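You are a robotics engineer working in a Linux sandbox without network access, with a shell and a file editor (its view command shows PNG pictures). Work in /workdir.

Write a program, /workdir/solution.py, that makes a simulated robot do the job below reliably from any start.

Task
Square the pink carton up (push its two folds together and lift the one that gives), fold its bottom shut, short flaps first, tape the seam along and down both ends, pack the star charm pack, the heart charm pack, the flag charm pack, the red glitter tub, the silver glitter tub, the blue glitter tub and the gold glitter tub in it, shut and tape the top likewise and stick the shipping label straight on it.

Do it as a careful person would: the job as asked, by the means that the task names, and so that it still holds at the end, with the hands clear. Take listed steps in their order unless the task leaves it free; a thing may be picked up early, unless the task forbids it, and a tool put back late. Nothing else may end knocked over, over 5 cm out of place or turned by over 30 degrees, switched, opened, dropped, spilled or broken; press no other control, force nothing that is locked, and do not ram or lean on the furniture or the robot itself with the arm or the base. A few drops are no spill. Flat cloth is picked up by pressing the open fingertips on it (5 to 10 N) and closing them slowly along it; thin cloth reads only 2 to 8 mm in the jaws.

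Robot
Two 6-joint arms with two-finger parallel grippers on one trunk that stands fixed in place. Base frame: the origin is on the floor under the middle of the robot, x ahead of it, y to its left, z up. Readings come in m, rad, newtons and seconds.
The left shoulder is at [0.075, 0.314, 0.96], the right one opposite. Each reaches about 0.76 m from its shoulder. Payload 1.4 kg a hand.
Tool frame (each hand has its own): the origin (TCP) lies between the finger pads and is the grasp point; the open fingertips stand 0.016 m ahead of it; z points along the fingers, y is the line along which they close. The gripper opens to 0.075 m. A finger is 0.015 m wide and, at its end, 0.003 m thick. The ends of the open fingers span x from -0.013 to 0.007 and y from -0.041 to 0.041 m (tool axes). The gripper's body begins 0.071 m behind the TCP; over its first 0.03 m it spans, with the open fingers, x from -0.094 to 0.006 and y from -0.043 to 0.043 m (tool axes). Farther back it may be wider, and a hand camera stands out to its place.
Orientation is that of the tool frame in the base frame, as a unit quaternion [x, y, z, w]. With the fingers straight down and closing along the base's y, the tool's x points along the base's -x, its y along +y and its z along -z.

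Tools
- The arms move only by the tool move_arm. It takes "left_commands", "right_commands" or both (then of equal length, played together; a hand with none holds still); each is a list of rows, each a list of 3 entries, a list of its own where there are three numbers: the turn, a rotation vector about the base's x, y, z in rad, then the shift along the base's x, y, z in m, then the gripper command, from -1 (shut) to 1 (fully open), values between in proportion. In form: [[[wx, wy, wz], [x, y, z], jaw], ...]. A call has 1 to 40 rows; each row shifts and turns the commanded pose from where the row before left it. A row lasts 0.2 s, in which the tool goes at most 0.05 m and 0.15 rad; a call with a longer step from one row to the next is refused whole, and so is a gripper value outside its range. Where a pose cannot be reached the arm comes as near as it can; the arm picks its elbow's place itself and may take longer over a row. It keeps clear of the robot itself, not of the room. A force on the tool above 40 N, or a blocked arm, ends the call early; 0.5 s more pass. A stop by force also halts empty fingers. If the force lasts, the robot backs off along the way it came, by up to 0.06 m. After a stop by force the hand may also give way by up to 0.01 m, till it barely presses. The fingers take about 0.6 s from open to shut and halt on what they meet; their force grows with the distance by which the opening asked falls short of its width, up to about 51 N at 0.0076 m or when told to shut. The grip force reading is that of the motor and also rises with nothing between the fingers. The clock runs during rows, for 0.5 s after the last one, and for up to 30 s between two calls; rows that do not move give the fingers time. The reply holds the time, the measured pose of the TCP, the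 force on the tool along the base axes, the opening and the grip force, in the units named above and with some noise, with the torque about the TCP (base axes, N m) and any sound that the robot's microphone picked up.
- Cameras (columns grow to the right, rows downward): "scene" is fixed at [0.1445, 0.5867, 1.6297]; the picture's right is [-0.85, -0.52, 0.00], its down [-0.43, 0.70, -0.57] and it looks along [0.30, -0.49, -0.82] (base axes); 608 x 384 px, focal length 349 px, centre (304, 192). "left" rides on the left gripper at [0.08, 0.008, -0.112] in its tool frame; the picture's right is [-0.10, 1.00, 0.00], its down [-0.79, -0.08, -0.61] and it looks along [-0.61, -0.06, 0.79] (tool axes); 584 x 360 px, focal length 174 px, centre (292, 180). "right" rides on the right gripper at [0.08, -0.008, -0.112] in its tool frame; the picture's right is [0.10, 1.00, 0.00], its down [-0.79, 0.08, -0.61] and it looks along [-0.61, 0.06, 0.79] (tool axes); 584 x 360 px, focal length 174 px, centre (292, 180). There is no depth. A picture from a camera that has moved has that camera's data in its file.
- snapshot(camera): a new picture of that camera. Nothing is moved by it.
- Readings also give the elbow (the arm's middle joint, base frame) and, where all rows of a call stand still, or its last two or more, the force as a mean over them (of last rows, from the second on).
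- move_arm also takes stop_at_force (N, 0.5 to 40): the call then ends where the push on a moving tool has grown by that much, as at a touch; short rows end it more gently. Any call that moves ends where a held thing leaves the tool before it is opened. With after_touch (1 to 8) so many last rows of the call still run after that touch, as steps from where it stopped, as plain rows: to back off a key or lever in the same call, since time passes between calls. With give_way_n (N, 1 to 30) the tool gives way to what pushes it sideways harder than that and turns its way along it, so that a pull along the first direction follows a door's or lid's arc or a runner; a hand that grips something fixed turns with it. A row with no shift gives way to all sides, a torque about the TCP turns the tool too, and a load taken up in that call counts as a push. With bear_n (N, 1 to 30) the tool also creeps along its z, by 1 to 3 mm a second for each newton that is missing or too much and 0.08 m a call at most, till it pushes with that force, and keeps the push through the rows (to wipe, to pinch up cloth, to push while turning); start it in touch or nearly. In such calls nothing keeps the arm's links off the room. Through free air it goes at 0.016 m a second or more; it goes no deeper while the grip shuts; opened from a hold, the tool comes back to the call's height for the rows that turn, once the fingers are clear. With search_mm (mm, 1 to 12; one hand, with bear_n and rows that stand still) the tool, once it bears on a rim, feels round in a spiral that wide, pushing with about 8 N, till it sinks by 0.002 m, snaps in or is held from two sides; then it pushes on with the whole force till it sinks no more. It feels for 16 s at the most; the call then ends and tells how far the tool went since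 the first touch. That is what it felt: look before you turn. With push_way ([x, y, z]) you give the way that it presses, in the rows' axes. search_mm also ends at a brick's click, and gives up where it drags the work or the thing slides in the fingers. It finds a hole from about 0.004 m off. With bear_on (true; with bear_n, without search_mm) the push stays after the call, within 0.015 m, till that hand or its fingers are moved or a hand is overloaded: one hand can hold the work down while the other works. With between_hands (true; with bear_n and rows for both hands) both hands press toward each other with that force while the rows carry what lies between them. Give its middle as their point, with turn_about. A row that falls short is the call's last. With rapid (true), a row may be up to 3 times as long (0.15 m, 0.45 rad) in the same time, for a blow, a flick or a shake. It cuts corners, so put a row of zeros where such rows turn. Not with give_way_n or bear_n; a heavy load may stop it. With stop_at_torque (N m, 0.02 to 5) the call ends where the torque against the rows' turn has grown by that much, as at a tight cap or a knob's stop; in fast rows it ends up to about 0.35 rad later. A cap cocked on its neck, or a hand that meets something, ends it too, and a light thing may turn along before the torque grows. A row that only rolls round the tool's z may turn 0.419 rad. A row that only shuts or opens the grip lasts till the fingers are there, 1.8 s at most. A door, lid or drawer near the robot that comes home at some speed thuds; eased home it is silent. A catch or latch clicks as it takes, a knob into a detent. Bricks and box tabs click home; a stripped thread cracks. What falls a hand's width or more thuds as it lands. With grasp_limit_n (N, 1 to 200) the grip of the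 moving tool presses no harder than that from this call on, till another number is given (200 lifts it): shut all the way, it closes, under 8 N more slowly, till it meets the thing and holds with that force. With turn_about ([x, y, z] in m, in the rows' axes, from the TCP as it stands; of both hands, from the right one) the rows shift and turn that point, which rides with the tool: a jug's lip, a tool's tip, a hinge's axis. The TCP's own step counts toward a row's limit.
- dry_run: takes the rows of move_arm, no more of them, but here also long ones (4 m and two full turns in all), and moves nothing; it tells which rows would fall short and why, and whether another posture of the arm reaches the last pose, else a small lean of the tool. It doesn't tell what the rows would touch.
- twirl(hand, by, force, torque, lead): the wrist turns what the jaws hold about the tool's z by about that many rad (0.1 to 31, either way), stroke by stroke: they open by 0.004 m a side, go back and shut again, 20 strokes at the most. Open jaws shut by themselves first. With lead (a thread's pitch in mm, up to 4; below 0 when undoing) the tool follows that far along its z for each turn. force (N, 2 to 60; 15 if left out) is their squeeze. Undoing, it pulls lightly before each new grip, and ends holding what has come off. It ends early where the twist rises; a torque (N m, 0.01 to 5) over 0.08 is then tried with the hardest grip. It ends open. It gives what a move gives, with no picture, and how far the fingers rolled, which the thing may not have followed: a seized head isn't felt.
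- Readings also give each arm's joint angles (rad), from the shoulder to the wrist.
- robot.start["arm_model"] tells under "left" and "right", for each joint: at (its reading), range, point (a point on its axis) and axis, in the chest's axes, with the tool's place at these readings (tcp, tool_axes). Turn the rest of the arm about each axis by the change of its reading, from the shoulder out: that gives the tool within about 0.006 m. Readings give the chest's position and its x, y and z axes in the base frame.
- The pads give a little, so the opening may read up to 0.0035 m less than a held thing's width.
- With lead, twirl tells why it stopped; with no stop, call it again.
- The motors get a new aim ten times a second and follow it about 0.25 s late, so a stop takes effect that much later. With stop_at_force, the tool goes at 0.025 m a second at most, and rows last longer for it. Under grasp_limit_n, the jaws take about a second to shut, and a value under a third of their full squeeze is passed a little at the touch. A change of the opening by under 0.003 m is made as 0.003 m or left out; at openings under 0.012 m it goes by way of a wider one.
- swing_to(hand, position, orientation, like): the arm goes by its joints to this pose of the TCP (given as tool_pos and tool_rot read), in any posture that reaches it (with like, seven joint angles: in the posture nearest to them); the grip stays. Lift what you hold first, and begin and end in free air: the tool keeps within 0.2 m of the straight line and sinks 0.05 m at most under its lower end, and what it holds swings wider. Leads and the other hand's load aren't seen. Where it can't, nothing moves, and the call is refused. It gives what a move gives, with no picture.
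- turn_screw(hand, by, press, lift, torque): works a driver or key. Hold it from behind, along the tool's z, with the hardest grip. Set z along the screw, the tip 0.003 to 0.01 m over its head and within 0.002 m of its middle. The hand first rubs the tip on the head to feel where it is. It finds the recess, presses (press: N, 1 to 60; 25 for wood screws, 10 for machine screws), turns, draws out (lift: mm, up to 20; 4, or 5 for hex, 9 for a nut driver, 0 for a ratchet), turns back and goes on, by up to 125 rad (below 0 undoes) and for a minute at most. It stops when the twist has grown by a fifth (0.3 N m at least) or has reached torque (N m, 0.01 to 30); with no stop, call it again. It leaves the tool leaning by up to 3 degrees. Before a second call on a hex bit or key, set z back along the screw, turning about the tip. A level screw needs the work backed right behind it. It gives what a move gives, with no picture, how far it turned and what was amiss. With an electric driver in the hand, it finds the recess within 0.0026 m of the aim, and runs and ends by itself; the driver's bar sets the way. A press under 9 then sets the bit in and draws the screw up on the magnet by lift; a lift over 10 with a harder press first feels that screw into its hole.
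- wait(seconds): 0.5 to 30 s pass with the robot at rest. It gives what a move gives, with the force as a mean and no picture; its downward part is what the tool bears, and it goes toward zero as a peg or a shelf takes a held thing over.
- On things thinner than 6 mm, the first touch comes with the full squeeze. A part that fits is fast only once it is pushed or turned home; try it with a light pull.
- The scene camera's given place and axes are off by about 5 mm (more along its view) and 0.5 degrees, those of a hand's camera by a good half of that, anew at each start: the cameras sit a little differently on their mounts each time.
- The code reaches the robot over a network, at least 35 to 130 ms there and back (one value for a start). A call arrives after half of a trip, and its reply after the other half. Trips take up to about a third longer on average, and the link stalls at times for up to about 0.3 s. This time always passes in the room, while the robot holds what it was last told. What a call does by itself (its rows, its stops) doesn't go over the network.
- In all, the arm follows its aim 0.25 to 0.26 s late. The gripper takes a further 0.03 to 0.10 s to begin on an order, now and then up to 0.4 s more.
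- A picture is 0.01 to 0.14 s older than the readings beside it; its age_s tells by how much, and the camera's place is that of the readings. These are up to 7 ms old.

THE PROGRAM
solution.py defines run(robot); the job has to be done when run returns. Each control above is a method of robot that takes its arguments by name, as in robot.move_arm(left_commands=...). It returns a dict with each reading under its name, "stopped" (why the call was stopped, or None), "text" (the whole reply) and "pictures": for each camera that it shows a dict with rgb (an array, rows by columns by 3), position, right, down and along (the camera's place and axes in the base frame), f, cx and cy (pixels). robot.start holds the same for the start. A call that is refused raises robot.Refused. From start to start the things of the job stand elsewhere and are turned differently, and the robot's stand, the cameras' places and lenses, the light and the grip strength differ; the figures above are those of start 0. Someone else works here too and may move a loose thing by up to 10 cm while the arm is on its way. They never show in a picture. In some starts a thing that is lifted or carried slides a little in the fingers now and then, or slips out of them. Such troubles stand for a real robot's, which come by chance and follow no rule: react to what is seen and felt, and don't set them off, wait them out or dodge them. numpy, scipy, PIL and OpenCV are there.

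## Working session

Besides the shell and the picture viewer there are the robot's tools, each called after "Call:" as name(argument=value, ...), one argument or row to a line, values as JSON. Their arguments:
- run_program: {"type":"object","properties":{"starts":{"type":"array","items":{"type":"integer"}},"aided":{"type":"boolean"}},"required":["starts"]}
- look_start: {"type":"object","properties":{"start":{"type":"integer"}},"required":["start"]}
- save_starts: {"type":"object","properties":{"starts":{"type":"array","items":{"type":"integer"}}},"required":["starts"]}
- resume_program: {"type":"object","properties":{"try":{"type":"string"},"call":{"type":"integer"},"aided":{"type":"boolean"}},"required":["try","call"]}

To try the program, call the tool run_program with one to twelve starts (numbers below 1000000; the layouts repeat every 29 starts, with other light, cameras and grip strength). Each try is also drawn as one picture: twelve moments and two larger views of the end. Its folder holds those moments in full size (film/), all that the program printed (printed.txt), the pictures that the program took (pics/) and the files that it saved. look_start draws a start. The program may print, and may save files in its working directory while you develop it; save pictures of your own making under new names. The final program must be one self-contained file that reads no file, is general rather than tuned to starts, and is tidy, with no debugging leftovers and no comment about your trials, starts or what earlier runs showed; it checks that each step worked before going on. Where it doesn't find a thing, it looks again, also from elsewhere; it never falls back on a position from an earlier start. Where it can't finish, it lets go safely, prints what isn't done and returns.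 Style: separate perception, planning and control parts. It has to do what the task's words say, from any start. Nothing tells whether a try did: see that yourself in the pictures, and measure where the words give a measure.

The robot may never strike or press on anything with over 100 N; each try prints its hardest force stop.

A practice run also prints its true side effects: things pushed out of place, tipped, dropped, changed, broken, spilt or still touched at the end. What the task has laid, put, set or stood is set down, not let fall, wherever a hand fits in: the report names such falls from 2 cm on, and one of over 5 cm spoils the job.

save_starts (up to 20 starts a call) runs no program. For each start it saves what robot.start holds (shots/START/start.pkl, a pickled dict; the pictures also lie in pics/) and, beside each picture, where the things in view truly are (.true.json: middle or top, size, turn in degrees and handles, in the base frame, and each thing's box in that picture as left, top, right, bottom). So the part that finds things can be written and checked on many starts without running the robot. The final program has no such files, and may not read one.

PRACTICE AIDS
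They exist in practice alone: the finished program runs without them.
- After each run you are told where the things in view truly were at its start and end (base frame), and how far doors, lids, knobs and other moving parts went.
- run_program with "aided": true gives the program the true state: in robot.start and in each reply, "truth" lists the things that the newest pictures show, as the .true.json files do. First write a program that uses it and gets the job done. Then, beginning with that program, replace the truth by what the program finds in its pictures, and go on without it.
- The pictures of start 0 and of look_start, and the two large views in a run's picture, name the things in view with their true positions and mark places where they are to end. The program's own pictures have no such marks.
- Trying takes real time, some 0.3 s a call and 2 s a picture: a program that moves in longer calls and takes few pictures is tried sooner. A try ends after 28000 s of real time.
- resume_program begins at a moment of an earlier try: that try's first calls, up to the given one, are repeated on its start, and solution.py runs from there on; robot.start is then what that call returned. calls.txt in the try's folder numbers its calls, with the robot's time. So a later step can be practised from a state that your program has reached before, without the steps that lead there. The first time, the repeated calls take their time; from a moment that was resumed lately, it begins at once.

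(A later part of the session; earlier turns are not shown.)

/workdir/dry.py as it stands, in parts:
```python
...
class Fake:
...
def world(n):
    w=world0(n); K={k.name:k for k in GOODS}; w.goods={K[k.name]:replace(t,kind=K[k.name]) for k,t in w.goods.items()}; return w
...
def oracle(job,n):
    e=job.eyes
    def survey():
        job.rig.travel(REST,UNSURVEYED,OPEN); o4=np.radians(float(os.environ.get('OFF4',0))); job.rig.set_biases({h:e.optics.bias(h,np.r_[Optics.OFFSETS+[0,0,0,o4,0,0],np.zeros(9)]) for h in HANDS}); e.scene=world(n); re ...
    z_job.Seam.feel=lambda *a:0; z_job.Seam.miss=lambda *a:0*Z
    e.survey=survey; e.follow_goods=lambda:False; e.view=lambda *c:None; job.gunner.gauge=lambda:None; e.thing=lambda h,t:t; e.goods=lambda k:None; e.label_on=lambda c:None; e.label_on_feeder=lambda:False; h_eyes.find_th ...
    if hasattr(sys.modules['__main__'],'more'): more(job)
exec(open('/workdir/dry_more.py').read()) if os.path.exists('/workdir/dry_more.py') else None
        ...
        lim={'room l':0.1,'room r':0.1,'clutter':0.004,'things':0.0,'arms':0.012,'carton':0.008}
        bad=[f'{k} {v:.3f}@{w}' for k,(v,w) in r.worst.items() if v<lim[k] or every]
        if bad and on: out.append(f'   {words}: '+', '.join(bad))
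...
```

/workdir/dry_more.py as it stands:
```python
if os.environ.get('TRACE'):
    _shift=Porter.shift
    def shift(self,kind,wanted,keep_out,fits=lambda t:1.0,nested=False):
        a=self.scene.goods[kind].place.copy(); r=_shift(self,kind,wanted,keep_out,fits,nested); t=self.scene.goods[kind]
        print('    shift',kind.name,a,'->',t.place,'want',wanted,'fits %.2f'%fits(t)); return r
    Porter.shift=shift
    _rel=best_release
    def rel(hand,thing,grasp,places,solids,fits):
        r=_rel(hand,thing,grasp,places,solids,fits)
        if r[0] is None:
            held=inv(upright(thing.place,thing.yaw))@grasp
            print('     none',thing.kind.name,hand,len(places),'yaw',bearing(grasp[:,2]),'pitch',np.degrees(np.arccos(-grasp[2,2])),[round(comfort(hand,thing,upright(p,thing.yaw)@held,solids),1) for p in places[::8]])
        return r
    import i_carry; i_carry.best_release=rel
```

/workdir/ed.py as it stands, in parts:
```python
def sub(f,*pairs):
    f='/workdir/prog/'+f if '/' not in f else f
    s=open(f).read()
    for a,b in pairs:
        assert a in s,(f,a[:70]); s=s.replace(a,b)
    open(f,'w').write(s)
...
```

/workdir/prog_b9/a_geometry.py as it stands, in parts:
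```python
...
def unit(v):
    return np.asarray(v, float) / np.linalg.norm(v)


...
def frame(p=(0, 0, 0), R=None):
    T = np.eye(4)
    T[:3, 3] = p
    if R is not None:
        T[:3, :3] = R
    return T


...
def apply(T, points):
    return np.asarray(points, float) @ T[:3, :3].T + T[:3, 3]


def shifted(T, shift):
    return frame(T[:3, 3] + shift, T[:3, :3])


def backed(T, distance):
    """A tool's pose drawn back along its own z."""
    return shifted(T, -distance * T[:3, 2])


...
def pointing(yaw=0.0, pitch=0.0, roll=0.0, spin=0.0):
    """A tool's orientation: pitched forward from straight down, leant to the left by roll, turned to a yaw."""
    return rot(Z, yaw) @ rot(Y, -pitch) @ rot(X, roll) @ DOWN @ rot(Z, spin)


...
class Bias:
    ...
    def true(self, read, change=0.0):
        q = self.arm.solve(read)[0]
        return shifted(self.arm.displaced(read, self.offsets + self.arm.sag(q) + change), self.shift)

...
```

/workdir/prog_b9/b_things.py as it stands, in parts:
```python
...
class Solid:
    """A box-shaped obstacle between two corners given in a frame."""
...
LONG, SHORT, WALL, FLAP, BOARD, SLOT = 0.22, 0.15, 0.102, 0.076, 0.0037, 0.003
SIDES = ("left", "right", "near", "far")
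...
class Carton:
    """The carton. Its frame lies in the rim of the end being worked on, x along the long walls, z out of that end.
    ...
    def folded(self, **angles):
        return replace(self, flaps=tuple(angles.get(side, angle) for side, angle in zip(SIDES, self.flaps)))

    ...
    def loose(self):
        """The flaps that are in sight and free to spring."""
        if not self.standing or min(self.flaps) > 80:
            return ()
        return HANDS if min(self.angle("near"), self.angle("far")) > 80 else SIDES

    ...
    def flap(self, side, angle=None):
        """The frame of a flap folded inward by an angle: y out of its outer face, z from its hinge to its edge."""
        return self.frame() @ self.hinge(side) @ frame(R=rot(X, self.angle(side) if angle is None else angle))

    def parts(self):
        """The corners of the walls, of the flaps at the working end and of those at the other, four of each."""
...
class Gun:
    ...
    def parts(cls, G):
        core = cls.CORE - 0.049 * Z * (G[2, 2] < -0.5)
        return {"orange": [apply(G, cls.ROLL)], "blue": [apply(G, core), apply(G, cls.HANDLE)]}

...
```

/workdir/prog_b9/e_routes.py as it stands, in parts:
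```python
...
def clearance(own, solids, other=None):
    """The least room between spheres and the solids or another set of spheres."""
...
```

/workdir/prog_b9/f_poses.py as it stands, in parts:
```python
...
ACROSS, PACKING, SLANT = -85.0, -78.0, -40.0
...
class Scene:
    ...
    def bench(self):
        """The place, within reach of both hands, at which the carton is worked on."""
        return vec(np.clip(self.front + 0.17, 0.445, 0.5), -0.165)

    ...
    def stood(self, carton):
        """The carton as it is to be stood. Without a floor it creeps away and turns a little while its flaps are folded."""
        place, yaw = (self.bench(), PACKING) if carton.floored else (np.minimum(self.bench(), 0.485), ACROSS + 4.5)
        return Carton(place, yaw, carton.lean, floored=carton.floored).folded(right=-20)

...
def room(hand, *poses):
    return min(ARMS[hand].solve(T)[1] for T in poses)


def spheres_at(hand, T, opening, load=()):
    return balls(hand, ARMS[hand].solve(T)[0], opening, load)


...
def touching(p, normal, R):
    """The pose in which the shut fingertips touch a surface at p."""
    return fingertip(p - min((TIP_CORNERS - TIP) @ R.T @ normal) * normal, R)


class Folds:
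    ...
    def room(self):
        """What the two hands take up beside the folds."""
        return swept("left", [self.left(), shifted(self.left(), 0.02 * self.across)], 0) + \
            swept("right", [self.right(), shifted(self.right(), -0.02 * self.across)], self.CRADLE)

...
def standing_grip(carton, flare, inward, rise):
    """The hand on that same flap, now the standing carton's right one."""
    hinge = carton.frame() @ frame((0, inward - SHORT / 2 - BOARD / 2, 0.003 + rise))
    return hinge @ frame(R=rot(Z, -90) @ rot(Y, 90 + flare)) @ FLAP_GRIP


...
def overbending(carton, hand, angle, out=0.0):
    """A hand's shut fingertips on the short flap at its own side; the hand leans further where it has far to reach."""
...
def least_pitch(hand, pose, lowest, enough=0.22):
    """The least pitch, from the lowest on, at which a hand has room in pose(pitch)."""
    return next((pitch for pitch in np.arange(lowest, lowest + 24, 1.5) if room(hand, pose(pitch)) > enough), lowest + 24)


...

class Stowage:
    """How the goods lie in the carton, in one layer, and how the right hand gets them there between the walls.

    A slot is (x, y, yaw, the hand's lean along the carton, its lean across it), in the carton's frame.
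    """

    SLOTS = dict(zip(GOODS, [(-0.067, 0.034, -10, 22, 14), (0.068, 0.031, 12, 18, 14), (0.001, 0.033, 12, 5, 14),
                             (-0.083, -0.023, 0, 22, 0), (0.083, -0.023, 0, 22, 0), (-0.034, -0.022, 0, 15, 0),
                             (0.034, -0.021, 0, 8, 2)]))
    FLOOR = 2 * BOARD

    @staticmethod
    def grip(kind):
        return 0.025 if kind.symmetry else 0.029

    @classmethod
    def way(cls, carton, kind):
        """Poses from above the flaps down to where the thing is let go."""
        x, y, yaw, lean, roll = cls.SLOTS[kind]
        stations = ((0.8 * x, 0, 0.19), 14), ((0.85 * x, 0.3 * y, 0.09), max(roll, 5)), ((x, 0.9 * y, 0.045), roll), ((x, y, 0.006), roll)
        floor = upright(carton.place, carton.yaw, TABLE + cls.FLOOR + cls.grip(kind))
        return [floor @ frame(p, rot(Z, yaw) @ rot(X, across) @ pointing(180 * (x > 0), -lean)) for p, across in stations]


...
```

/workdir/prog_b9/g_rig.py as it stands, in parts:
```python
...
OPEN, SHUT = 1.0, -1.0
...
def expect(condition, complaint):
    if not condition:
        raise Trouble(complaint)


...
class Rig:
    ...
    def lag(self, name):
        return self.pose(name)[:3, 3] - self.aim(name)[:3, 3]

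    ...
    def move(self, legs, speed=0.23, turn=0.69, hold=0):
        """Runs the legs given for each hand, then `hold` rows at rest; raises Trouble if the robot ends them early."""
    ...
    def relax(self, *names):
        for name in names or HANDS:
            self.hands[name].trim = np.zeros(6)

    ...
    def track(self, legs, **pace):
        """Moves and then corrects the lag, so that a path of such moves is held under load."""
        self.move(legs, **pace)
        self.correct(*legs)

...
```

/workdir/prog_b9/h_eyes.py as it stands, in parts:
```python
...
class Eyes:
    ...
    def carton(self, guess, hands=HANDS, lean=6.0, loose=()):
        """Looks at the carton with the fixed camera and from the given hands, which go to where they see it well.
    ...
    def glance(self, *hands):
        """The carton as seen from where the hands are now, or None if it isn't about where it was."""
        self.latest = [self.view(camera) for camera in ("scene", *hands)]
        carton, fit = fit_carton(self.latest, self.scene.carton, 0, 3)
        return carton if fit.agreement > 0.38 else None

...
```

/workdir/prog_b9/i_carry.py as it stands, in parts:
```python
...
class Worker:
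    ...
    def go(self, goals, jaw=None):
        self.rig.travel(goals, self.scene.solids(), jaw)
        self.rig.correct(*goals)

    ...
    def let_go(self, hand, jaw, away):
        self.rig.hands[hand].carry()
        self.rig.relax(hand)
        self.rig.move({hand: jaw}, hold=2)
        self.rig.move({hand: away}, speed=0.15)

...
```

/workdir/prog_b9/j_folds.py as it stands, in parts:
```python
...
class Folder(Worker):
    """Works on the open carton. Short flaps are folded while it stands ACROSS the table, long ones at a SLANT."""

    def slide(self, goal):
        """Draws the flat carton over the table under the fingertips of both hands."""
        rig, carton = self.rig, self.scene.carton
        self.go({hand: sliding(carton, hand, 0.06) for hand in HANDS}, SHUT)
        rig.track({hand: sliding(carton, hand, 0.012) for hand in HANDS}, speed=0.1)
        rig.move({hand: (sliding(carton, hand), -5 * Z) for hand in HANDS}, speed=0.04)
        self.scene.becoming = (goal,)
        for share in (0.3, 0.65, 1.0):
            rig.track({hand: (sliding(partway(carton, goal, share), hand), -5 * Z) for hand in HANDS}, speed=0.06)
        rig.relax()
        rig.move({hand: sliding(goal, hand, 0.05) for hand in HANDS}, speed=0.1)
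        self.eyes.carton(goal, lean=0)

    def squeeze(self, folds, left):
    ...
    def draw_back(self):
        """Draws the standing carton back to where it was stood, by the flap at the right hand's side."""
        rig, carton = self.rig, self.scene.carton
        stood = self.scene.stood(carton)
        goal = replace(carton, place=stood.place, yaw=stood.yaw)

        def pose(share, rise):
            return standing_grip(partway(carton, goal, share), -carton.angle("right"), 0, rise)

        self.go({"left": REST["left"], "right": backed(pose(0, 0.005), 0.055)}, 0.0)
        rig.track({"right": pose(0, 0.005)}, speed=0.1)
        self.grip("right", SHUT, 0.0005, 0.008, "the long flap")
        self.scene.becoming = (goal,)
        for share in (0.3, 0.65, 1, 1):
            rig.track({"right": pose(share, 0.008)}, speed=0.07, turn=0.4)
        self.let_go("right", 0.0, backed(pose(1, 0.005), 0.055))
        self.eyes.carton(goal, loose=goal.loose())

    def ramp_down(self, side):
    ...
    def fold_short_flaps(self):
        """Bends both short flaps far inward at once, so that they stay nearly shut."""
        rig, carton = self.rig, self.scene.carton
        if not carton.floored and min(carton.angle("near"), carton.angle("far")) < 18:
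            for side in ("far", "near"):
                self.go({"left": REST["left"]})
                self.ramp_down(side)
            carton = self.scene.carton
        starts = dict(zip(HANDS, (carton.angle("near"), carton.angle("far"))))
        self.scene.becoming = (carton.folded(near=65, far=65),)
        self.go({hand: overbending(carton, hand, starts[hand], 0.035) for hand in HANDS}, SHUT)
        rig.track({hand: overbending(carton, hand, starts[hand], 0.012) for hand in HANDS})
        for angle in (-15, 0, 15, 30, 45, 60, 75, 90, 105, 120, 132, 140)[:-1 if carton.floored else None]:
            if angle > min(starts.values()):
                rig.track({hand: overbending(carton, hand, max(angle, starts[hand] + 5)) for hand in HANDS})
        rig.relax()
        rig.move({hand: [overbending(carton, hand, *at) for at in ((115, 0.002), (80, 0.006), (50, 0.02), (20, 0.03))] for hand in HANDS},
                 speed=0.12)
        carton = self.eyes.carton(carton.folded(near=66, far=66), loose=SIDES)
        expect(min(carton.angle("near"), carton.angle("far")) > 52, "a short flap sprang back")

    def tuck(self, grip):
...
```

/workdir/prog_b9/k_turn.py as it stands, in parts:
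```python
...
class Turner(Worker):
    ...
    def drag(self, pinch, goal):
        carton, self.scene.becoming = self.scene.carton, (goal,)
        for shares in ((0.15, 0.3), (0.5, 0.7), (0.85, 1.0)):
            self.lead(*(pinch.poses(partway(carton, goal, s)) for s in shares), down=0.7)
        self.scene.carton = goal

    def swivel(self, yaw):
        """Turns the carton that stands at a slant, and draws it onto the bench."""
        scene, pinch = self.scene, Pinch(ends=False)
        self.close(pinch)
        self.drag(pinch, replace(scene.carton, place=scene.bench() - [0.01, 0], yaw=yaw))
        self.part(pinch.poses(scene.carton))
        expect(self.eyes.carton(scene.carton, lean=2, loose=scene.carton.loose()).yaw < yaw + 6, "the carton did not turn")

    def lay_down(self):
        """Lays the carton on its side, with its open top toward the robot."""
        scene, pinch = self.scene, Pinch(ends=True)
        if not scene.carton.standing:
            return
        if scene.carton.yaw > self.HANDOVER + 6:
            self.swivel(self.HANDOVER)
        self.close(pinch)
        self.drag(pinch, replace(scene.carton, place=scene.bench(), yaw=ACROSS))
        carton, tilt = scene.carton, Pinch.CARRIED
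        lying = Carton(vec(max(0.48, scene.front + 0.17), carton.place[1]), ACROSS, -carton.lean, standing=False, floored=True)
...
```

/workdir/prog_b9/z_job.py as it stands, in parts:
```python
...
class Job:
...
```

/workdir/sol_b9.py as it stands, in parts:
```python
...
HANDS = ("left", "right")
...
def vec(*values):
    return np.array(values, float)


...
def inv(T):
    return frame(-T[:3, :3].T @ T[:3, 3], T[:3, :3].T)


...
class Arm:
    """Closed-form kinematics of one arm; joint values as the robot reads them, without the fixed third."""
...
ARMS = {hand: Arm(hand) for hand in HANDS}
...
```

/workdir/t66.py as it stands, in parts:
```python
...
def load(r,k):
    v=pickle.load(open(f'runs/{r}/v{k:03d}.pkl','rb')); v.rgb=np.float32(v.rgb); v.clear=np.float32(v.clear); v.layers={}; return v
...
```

```bash
cd /workdir && cat > t87.py <<'E'
from dry import *
sc=world(137)
def pose(carton,angle,pitch,d,t,off=0):
    F=carton.flap("left",angle)
    point=apply(F,(0,-BOARD/2-off,0.06))-t*carton.frame()[:3,0]
    return touching(point,-F[:3,1],pointing(carton.yaw+90-d,pitch))
print(sc.front,sc.bench(),PACKING)
for x,yaw in ((0.45,PACKING),(sc.bench()[0],PACKING)):
    c=Carton(vec(x,sc.bench()[1]),yaw,0.0,floored=True).folded(near=-8,far=-8,left=3,right=-17)
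    P=[]
    for k,part in enumerate(c.parts()[:8]):
        F=frame(part[0],np.column_stack([unit(part[k]-part[0]) for k in (4,2,1)])); p=apply(inv(F),part)
        if k%4!=SIDES.index('left'): P.append(Solid(F,p.min(0),p.max(0)))
    R=standing_grip(c,17,0,0.005); O=spheres_at('right',R,0.004)
    far=[Solid(frame(),(9,9,9),(10,10,10))]
    for t in (0.04,0.06):
      for d in (10,25,40):
        out=[]
        for pitch in (40,48,56,64):
            Ts=[shifted(pose(c,3,pitch,d,t,0.014),0.045*Z),pose(c,3,pitch,d,t,0.014),pose(c,-20,pitch,d,t)]
            out.append('%d: %.2f c%.3f a%.3f'%(pitch,room('left',*Ts),min(clearance(spheres_at('left',T,0),P) for T in Ts),min(clearance(spheres_at('left',T,0),far,O) for T in Ts)))
        print(round(x,2),t,d,' | '.join(out))
E
OMP_NUM_THREADS=1 python3 t87.py; grep -n "^def touching" -A10 prog/*.py; grep -n "^def pointing" -A6 prog/*.py; grep -n "draw_back" runs/06[14]*/printed.txt runs/071*/printed.txt | head -12 | cut -c1-200
```

```text
0.3740000000000002 [ 0.5   -0.165] -78.0
0.45 0.04 10 40: -0.27 c0.006 a-0.019 | 48: 0.12 c-0.013 a-0.003 | 56: 0.57 c-0.022 a-0.009 | 64: 0.68 c-0.017 a-0.029
0.45 0.04 25 40: -0.04 c0.008 a-0.006 | 48: 0.60 c-0.013 a0.005 | 56: 0.88 c-0.026 a-0.003 | 64: 0.93 c-0.028 a-0.020
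0.45 0.04 40 40: 0.34 c0.012 a0.029 | 48: 0.76 c-0.005 a0.035 | 56: 1.02 c-0.008 a0.020 | 64: 1.21 c-0.006 a0.012
0.45 0.06 10 40: -0.14 c0.007 a-0.020 | 48: 0.46 c-0.013 a-0.006 | 56: 0.75 c-0.022 a-0.013 | 64: 0.69 c-0.017 a-0.034
0.45 0.06 25 40: 0.40 c0.009 a0.005 | 48: 0.77 c-0.013 a0.015 | 56: 1.01 c-0.024 a0.002 | 64: 0.94 c-0.021 a-0.011
0.45 0.06 40 40: 0.56 c0.022 a0.042 | 48: 0.89 c0.012 a0.041 | 56: 1.13 c0.011 a0.030 | 64: 1.23 c0.011 a0.025
0.5 0.04 10 40: -0.53 c-0.007 a-0.010 | 48: -0.31 c-0.014 a-0.003 | 56: -0.10 c-0.022 a-0.009 | 64: 0.52 c-0.017 a-0.029
0.5 0.04 25 40: -0.37 c-0.001 a0.003 | 48: -0.11 c-0.013 a0.005 | 56: 0.56 c-0.026 a-0.003 | 64: 0.83 c-0.028 a-0.020
0.5 0.04 40 40: -0.28 c0.012 a0.033 | 48: 0.32 c-0.005 a0.035 | 56: 0.72 c-0.008 a0.020 | 64: 0.97 c-0.006 a0.012
0.5 0.06 10 40: -0.40 c-0.001 a-0.010 | 48: -0.17 c-0.013 a-0.005 | 56: 0.41 c-0.022 a-0.013 | 64: 0.71 c-0.017 a-0.034
0.5 0.06 25 40: -0.24 c0.006 a0.010 | 48: 0.37 c-0.013 a0.015 | 56: 0.73 c-0.024 a0.002 | 64: 0.96 c-0.021 a-0.011
0.5 0.06 40 40: -0.16 c0.022 a0.043 | 48: 0.54 c0.012 a0.041 | 56: 0.86 c0.011 a0.030 | 64: 1.08 c0.011 a0.025
prog/f_poses.py:388:def touching(p, normal, R):
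prog/f_poses.py-389-    """The pose in which the shut fingertips touch a surface at p."""
prog/f_poses.py-390-    return fingertip(p - min((TIP_CORNERS - TIP) @ R.T @ normal) * normal, R)
prog/f_poses.py-391-
prog/f_poses.py-392-
prog/f_poses.py-393-class Folds:
prog/f_poses.py-394-    """Poses at the two folds of the lying carton, by y and z across it; the right fingers cradle theirs as it rises."""
prog/f_poses.py-395-
prog/f_poses.py-396-    LEFT, RIGHT, CRADLE, ARM = LONG / 2 + 0.002, -LONG / 2 - SHORT - 0.002, 0.05, SHORT + 0.002
prog/f_poses.py-397-
prog/f_poses.py-398-    def __init__(self, carton):
prog/a_geometry.py:104:def pointing(yaw=0.0, pitch=0.0, roll=0.0, spin=0.0):
prog/a_geometry.py-105-    """A tool's orientation: pitched forward from straight down, leant to the left by roll, turned to a yaw."""
prog/a_geometry.py-106-    return rot(Z, yaw) @ rot(Y, -pitch) @ rot(X, roll) @ DOWN @ rot(Z, spin)
prog/a_geometry.py-107-
prog/a_geometry.py-108-
prog/a_geometry.py-109-def blend(A, B, s):
prog/a_geometry.py-110-    return frame(A[:3, 3] + s * (B[:3, 3] - A[:3, 3]), matrix(s * rotvec(B[:3, :3] @ A[:3, :3].T)) @ A[:3, :3])
```

```bash
cd /workdir && cat > e77.py <<'E'
from ed import *
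sub('prog/f_poses.py',('''class Stowage:
''','''def splaying(carton, angle, off=0.0):
    """The left hand's shut fingertips on the inner face of the farther long flap, and the push that bends it out."""
    def pose(pitch, F):
        point = apply(F, (0, -BOARD / 2 - off, 0.06)) - 0.06 * carton.frame()[:3, 0]
        return touching(point, -F[:3, 1], pointing(carton.yaw + 50, pitch))

    pitch = least_pitch("left", lambda pitch: shifted(pose(pitch, carton.flap("left", -24)), 0.045 * Z), 46, 0.3)
    F = carton.flap("left", angle)
    return pose(pitch, F), F[:3, 1] * (0 if off else 1.5 - 0.07 * angle)


class Stowage:
'''))
sub('prog/j_folds.py',
('''long ones at a SLANT."""

''','''long ones at a SLANT.

    `jammed` is set when the short flaps have caught on a long one that leans inward.
    """

    jammed = False

'''),
('''        self.let_go("right", 0.0, backed(pose(1, 0.005), 0.055))
        self.eyes.carton(goal, loose=goal.loose())
''','''        self.scene.carton = goal
        if self.jammed:
            rig.track({"right": pose(1, 0.004)}, speed=0.05)
            self.splay()
        self.let_go("right", 0.0, backed(pose(1, 0.005), 0.055))
        self.eyes.carton(self.scene.carton, loose=goal.loose())

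    def splay(self):
        """Bends the farther long flap a little outward while the right hand holds the carton."""
        rig, scene = self.rig, self.scene
        self.go({"left": shifted(splaying(scene.carton, 6, 0.014)[0], 0.045 * Z)}, SHUT)
        carton = self.eyes.glance("left") or scene.carton
        rig.track({"left": splaying(carton, 6, 0.014)[0]}, speed=0.1)
        for angle in (-4, -14, -24):
            rig.track({"left": splaying(carton, angle)}, speed=0.08)
        rig.relax("left")
        back = splaying(carton, 0, 0.008)[0]
        rig.move({"left": [back, shifted(back, 0.05 * Z)]}, speed=0.1)
        scene.carton, self.jammed = carton.folded(left=-6), False
'''),
('''        rig, carton = self.rig, self.scene.carton
        if not carton.floored and min(''','''        if self.jammed:
            self.draw_back()
        rig, carton = self.rig, self.scene.carton
        if not carton.floored and min('''),
('''                rig.track({hand: overbending(carton, hand, max(angle, starts[hand] + 5)) for hand in HANDS})
''','''                rig.track({hand: overbending(carton, hand, max(angle, starts[hand] + 5)) for hand in HANDS})
                self.jammed = angle < 50 and (rig.lag("right") - rig.lag("left")) @ carton.frame()[:3, 0] > 0.022
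                expect(not self.jammed, "the short flaps catch on a long one")
'''))
E
python3 e77.py; sed -n '/def draw_back/,/def ramp_down/p' prog/j_folds.py; cat > t88.py <<'E'
from dry import *
def bend_in(self):
    rig,scene=self.rig,self.scene
    R=splaying(scene.carton,0)[0][:3,:3]
    def pose(c,angle,up=0):
        edge=apply(c.flap('left',angle),(0,0,0.075))-0.06*c.frame()[:3,0]
        return frame(edge-0.007*R[:,0]+0.004*R[:,2]+up*Z,R)
    self.go({'left':pose(scene.carton,0,0.04)},SHUT)
    c=self.eyes.glance('left') or scene.carton
    rig.track({'left':pose(c,0,0.012)},speed=0.1)
    for a in (6,12,18): rig.track({'left':(pose(c,a),-2*R[:,0]*-1)},speed=0.05)
    rig.relax('left'); rig.move({'left':[pose(c,5,0.01),pose(c,5,0.05)]},speed=0.1)
    self.jammed=False
if __name__=='__main__':
  for n in map(int,sys.argv[1:]):
    for h in HANDS: ARMS[h].base=Arm(h).base
    r=Fake(n); job=r.job=Job(r); oracle(job,n); job.eyes.survey(); sc=job.eyes.scene; sc.goods={}
    for yaw,dx in ((0,0),(-12,0.02)):
      for f in (Folder.splay,bend_in):
        c=sc.stood(replace(sc.carton,lean=0.0,floored=True)); sc.carton=replace(c,yaw=c.yaw+yaw,place=c.place+[dx,0]).folded(near=-8,far=-8,left=3,right=-17)
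        job.folder.splay=partial(f,job.folder); job.folder.jammed=True; r.worst={}
        job.folder.draw_back(); print(n,f.__name__,', '.join(f'{k} {v:.3f}@{w}' for k,(v,w) in r.worst.items()))
    job.folder.jammed=True; del job.folder.splay; job.folder.fold_short_flaps()
E
OMP_NUM_THREADS=1 python3 t88.py 137 0 2 18 | cut -c1-260
```

```text
    def draw_back(self):
        """Draws the standing carton back to where it was stood, by the flap at the right hand's side."""
        rig, carton = self.rig, self.scene.carton
        stood = self.scene.stood(carton)
        goal = replace(carton, place=stood.place, yaw=stood.yaw)

        def pose(share, rise):
            return standing_grip(partway(carton, goal, share), -carton.angle("right"), 0, rise)

        self.go({"left": REST["left"], "right": backed(pose(0, 0.005), 0.055)}, 0.0)
        rig.track({"right": pose(0, 0.005)}, speed=0.1)
        self.grip("right", SHUT, 0.0005, 0.008, "the long flap")
        self.scene.becoming = (goal,)
        for share in (0.3, 0.65, 1, 1):
            rig.track({"right": pose(share, 0.008)}, speed=0.07, turn=0.4)
        self.scene.carton = goal
        if self.jammed:
            rig.track({"right": pose(1, 0.004)}, speed=0.05)
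            self.splay()
        self.let_go("right", 0.0, backed(pose(1, 0.005), 0.055))
        self.eyes.carton(self.scene.carton, loose=goal.loose())

    def splay(self):
        """Bends the farther long flap a little outward while the right hand holds the carton."""
        rig, scene = self.rig, self.scene
        self.go({"left": shifted(splaying(scene.carton, 6, 0.014)[0], 0.045 * Z)}, SHUT)
        carton = self.eyes.glance("left") or scene.carton
        rig.track({"left": splaying(carton, 6, 0.014)[0]}, speed=0.1)
        for angle in (-4, -14, -24):
            rig.track({"left": splaying(carton, angle)}, speed=0.08)
        rig.relax("left")
        back = splaying(carton, 0, 0.008)[0]
        rig.move({"left": [back, shifted(back, 0.05 * Z)]}, speed=0.1)
        scene.carton, self.jammed = carton.folded(left=-6), False

    def ramp_down(self, side):
137 splay room l 0.526@splay:128, clutter 0.122@draw_back:108, things 0.341@draw_back:108, carton 0.027@draw_back:108, room r 0.359@carton:52, arms 0.039@splay:126
137 bend_in room l 0.090@draw_back:117, clutter 0.122@draw_back:108, things 0.343@carton:52, carton 0.027@draw_back:108, room r 0.359@carton:52, arms 0.055@draw_back:117
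137 splay room l 0.526@splay:128, clutter 0.122@draw_back:108, things 0.343@carton:52, carton 0.027@draw_back:108, room r 0.206@draw_back:108, arms 0.039@splay:126
137 bend_in room l 0.090@draw_back:117, clutter 0.122@draw_back:108, things 0.343@carton:52, carton 0.027@draw_back:108, room r 0.206@draw_back:108, arms 0.055@draw_back:117
0 splay room l 0.531@draw_back:108, clutter 0.120@draw_back:108, things 0.200@let_go:50, carton 0.027@draw_back:108, room r 0.362@carton:52, arms 0.041@splay:126
0 bend_in room l 0.531@draw_back:108, clutter 0.122@draw_back:108, things 0.200@let_go:50, carton 0.027@draw_back:108, room r 0.362@carton:52, arms 0.058@draw_back:117
0 splay room l 0.531@draw_back:108, clutter 0.122@draw_back:108, things 0.200@let_go:50, carton 0.027@draw_back:108, room r 0.160@draw_back:108, arms 0.041@splay:126
0 bend_in room l 0.531@draw_back:108, clutter 0.122@draw_back:108, things 0.200@let_go:50, carton 0.027@draw_back:108, room r 0.160@draw_back:108, arms 0.058@draw_back:117
2 splay room l 0.531@draw_back:108, clutter 0.119@draw_back:108, things 0.280@draw_back:108, carton 0.027@draw_back:108, room r 0.358@carton:52, arms 0.041@splay:126
2 bend_in room l 0.531@draw_back:108, clutter 0.122@draw_back:108, things 0.283@carton:52, carton 0.027@draw_back:108, room r 0.357@carton:52, arms 0.058@draw_back:117
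2 splay room l 0.531@draw_back:108, clutter 0.119@splay:128, things 0.283@carton:52, carton 0.027@draw_back:108, room r 0.147@draw_back:108, arms 0.041@splay:126
2 bend_in room l 0.531@draw_back:108, clutter 0.122@draw_back:108, things 0.283@carton:52, carton 0.027@draw_back:108, room r 0.147@draw_back:108, arms 0.058@draw_back:117
18 splay room l 0.531@draw_back:108, clutter 0.120@draw_back:108, things 0.265@let_go:50, carton 0.027@draw_back:108, room r 0.362@carton:52, arms 0.041@splay:126
18 bend_in room l 0.531@draw_back:108, clutter 0.122@draw_back:108, things 0.265@let_go:50, carton 0.027@draw_back:108, room r 0.362@carton:52, arms 0.058@draw_back:117
18 splay room l 0.531@draw_back:108, clutter 0.122@draw_back:108, things 0.265@let_go:50, carton 0.027@draw_back:108, room r 0.160@draw_back:108, arms 0.041@splay:126
18 bend_in room l 0.531@draw_back:108, clutter 0.122@draw_back:108, things 0.265@let_go:50, carton 0.027@draw_back:108, room r 0.160@draw_back:108, arms 0.058@draw_back:117
```

```bash
cd /workdir && cat > e78.py <<'E'
from ed import *
sub('prog/j_folds.py',
('''                self.jammed = angle < 50 and (rig''','''                self.jammed = carton.floored and angle < 50 and (rig'''),
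('''        expect(min(carton.angle("near"), carton.angle("far")) > 52, "a short flap sprang back")
''','''        least = min(carton.angle("near"), carton.angle("far"))
        self.jammed = carton.floored and least < 15
        expect(least > 52, "a short flap sprang back")
'''))
E
python3 e78.py; cat dev.py | head -90; cat t63.py | head -40; python3 -c "
import json;d=json.load(open('shots/166/pics/000_scene.true.json'));print(str(d)[:1500])"
```

```text
"""development harness: logging, checkpoints, resume"""
import sys,os,glob,pickle,time,traceback,json
sys.path.insert(0,'/workdir/prog')
from z_job import *
import z_job,h_eyes,d_finders
np.set_printoptions(precision=3,suppress=True,linewidth=220)
I=lambda v,k=1:'('+','.join(str(int(round(x*k))) for x in v)+')'
def startno(): return int(os.getcwd().split('start')[-1].split('_')[0])
class Proxy:
    def __init__(s,robot): s.r=robot; s.start=robot.start; s.Refused=robot.Refused; s.n=0; s.truth={}; s.fresh={}; s.note(robot.start); s.after=None
    def note(s,reply):
        for t in reply.get('truth') or []: s.truth[t['name']]=t; s.fresh[t['name']]=t
    def __getattr__(s,name):
        def call(**k):
            s.n+=1; reply=getattr(s.r,name)(**k)
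            if name=='snapshot': s.note(reply)
            else:
                s.fresh={}
                ex={k:v for k,v in reply.items() if v and ('reach' in k or not k.startswith(('left','right','chest','time','text','truth','pictures','stops so far')))}
                if ex: print('      !',str(ex)[:170])
            return reply
        return call
def told(T):
    o=[]
    for k,t in T.items():
        if k=='pink carton': o.append(f"C{I(t['centre'],1e3)} y{t['yaw']:.0f} t{t['tilt']}")
        elif k=='shipping label' and not(t['tilt']==0 and t['centre'][2]==0.815): o.append(f"L{I(t['centre'],1e3)} y{t['yaw']:.0f} t{t['tilt']}")
        elif 'carton' in k and abs(t.get('now',0))>2.5: o.append(''.join(w[0] for w in k.split()[2:])+f"={t['now']:.0f}")
    return ' '.join(sorted(o))
def carton_error(c,T):
    f=T.get('pink carton')
    if not f: return ''
    ws=[w.mean(0) for w in c.parts()[:2]]; e=min((w-f['centre'] for w in ws),key=np.linalg.norm)
    return f"err{I(e,1e3)} {wrap(c.yaw-f['yaw'],180):.1f}"
def show(c): return f"{I(c.place,1e3)} y{c.yaw:.0f} l{c.lean:.0f} f{I(c.flaps)}"
class Dev:
    def __init__(s,robot,verbose=(),peek=(),limit=1e9):
        s.limit=limit
        s.robot=Proxy(robot); s.verbose,s.peek=verbose,peek; s.step=''; s.done=[]; s.k=0; s.saved=[]
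        state=None
        if robot.start['time']>0.5:
            for f in sorted(glob.glob(f'/workdir/runs/*_start{startno()}*/ck_*.pkl')):
                t=float(f.split('_')[-1][:-4])
                if abs(t-robot.start['time'])<0.4:
                    c=pickle.load(open(f,'rb'))
                    if all(gap(c['read'][h],read_pose(robot.start,h))[0]<0.002 for h in HANDS): state=c
            if not state: raise SystemExit('no checkpoint')
            s.robot.start=dict(robot.start,pictures=state['pictures']); s.robot.n=state['n']; s.done=state['done']; s.robot.truth=state['truth']
        s.pictures={h:{k:v for k,v in p.items() if k!='rgb'} for h,p in s.robot.start['pictures'].items()}
        s.job=job=Job(s.robot)
        if state:
            job.rig.hands=state['hands']
            for h in HANDS: ARMS[h].base=job.rig.hands[h].arm.base; job.rig.hands[h].arm=ARMS[h]
            pass; job.eyes.optics=state['optics']; job.eyes.scene=state['scene']
            for name,d in state['own'].items(): (job if name=='job' else getattr(job,name)).__dict__.update(d)
        s.hook()
    def log(s,tag):
        rig=s.job.rig; t=f"[{rig.now['time']:.0f}] {tag}"
        for h in s.moved:
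            t+=f" {h[0]}{I(rig.pose(h)[:3,3],1e3)} e{I(rig.lag(h),1e3)} F{I(rig.now[h+'_contact_force'])} w{rig.opening(h)*1e3:.0f}"
        g=s.robot.fresh.get('blue tape gun'); H=s.job.gunner.held
        if g and H is not None:
            G=rig.pose('right')@inv(H); t+=f" G{I(G[:3,3]-g['centre'],1e3)} R{I(apply(inv(s.job.eyes.scene.carton.frame())@G,Gun.ROLLER),1e3)}"
            import gt; Gt=gt.true_gun(g,G)[0]; t+=f" dG{I(gt.delta(G,Gt)[1])} Rt{I(apply(inv(s.job.eyes.scene.carton.frame())@Gt,Gun.ROLLER),1e3)}"
        print(t,'|',told(s.robot.fresh),flush=True)
    def hook(s):
        rig,eyes=s.job.rig,s.job.eyes; move,view=rig.move,eyes.view
        def init(e,why):
            Exception.__init__(e,why); print(f'\n## TROUBLE call {s.robot.n} t={rig.now["time"]:.0f} {s.step}:',why[:120],[f'{f.name}:{f.lineno}' for f in traceback.extract_stack() if '/prog/' in f.filename][1:6],flush=True)
        Trouble.__init__=init
        def match(names): return any(n in s.step for n in names)
        def moved(legs,**k):
            fr=sys._getframe(1); name=fr.f_code.co_name
            if name=='track': fr=fr.f_back
            while fr.f_code.co_name in ('<lambda>','go_on','press','glide','roll','settle'): fr=fr.f_back
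            tag=f'{fr.f_code.co_name}:{fr.f_lineno}'; s.moved=list(legs)
            try: move(legs,**k)
            finally:
                if name!='travel' and match(s.peek):
                    for c in ('scene','left','right')[:3 if 'label on' in s.step else 1]: s.robot.snapshot(camera=c)
                if name!='travel' and match(s.verbose): s.log(tag)
        rig.move=moved
        def viewed(camera,*a):
            v=view(camera,*a); s.k+=1
            if s.step!='find the things' or os.path.exists('/workdir/KEEP_SURVEY'):
                w=copy.copy(v); w.rgb=np.uint8(v.rgb.clip(0,255)); w.clear=np.uint8(v.clear); w.truth=dict(s.robot.fresh); w.step=s.step; w.index=s.k; v.index=s.k
                pickle.dump(w,open(f'v{s.k:03d}.pkl','wb'))
            return v
        eyes.view=viewed
        ids=lambda V:[getattr(v,'index',0) for v in V]
import sys; from dry import *
# fallen gun: dry retrieval from random poses
rng=np.random.default_rng(int(sys.argv[1]))
for n in list(W)[int(sys.argv[1])%2::2]:
  for roll in (180,-90,90,0):
    for h in HANDS: ARMS[h].base=Arm(h).base
    r=Fake(n); job=r.job=Job(r); oracle(job,n); job.eyes.survey(); sc=job.eyes.scene
    sc.carton=Carton(sc.bench(),SLANT).folded(left=42,right=42,near=88,far=88); sc.goods={k:g for k,g in sc.goods.items() if g.place[1]>0}
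    while True:
        G=upright((sc.front+rng.uniform(0.06,0.25),rng.uniform(-0.7,-0.35)),rng.uniform(-180,180))@Gun.lying(roll)
        if clearance(Gun.spheres(G),sc.solids('table','gun'))>0.005: break
    job.gunner.berth=sc.gun; sc.gun=None; state=[G]; log=[]
    def lost():
        if sc.gun is not None and state[0] is None: return state[1]
        g=state[0]; state[0]=None; return g
    job.eyes.lost_gun=lost
    def sw(scene):
        arc,v=swinging(scene); G=scene.gun; hub=apply(G,Gun.HUB); a=wrap(bearing(apply(arc[-1],TIP)-hub)-bearing(apply(arc[1],TIP)-hub))
        state[1:]=[frame(hub,rot(Z,a))@frame(-hub)@G]; log.append(f'swing {a:.0f} {v:.2f}'); return arc,v
    sys.modules['i_carry'].swinging=sw
    class TT(Tipping):
        def __init__(s,scene):
            t=time.time(); super().__init__(scene); state[1:]=[s.rest]; log.append(f"{s.hold}" if s.rest is not None else '-')
    sys.modules['i_carry'].Tipping=TT
    r.worst={}; t0=time.time(); t1=r.now['time']
    try: job.gunner.retrieve(sc.working_room()); t2=r.now['time']; job.gunner.put_back(); res=f"ok {t2-t1:.0f}+{r.now['time']-t2:.0f}"
    except Trouble as e: res=f'TROUBLE {e} {[f"{f.name}:{f.lineno}" for f in traceback.extract_tb(e.__traceback__)][1:4]}'
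    lim={'room l':0.1,'room r':0.05,'clutter':0.004,'things':-1,'arms':0.012,'carton':0.008}
    print(n,roll,np.round(G[:2,3],2),round(bearing(G[:,0])),res,f'cpu {time.time()-t0:.0f}',*log,[f'{k} {v:.3f}@{w}' for k,(v,w) in r.worst.items() if v<lim[k]],flush=True)
{'time_s': 0.0, 'things': [{'name': 'pink carton', 'centre': [0.494, -0.222, 0.742], 'size': [0.22, 0.101, 0.004], 'yaw': -84.0, 'tilt': 0, 'foot_top_z': [0.74, 0.743]}, {'name': 'star charm pack', 'centre': [0.555, 0.092, 0.753], 'size': [0.05, 0.05, 0.026], 'yaw': -170.0, 'tilt': 0, 'foot_top_z': [0.74, 0.766], 'box': [272, 84, 301, 110]}, {'name': 'pink carton inside', 'top': [0.45, -0.227, 0.818], 'size': [0.208, 0.138], 'yaw': -84.0}, {'name': 'heart charm pack', 'centre': [0.447, 0.185, 0.753], 'size': [0.05, 0.05, 0.026], 'yaw': 92.0, 'tilt': 0, 'foot_top_z': [0.74, 0.766]}, {'name': 'flag charm pack', 'centre': [0.645, 0.196, 0.753], 'size': [0.05, 0.05, 0.026], 'yaw': -161.0, 'tilt': 0, 'foot_top_z': [0.74, 0.766], 'box': [293, 52, 320, 76]}, {'name': 'red glitter tub', 'centre': [0.563, -0.052, 0.758], 'size': [0.04, 0.04, 0.036], 'yaw': 58.0, 'tilt': 0, 'foot_top_z': [0.74, 0.776], 'box': [301, 122, 320, 146]}, {'name': 'silver glitter tub', 'centre': [0.449, 0.033, 0.758], 'size': [0.04, 0.04, 0.036], 'yaw': 130.0, 'tilt': 0, 'foot_top_z': [0.74, 0.776], 'box': [241, 112, 259, 133]}, {'name': 'blue glitter tub', 'centre': [0.532, 0.162, 0.758], 'size': [0.04, 0.04, 0.036], 'yaw': -114.0, 'tilt': 0, 'foot_top_z': [0.74, 0.776], 'box': [260, 69, 276, 90]}, {'name': 'gold glitter tub', 'centre': [0.437, -0.048, 0.758], 'size': [0.04, 0.04, 0.036], 'yaw': 106.0, 'tilt': 0, 'foot_top_z': [0.74, 0.776], 'box': [244, 134, 264, 159]}, {'name': 'shipping label', 'centre': 
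```

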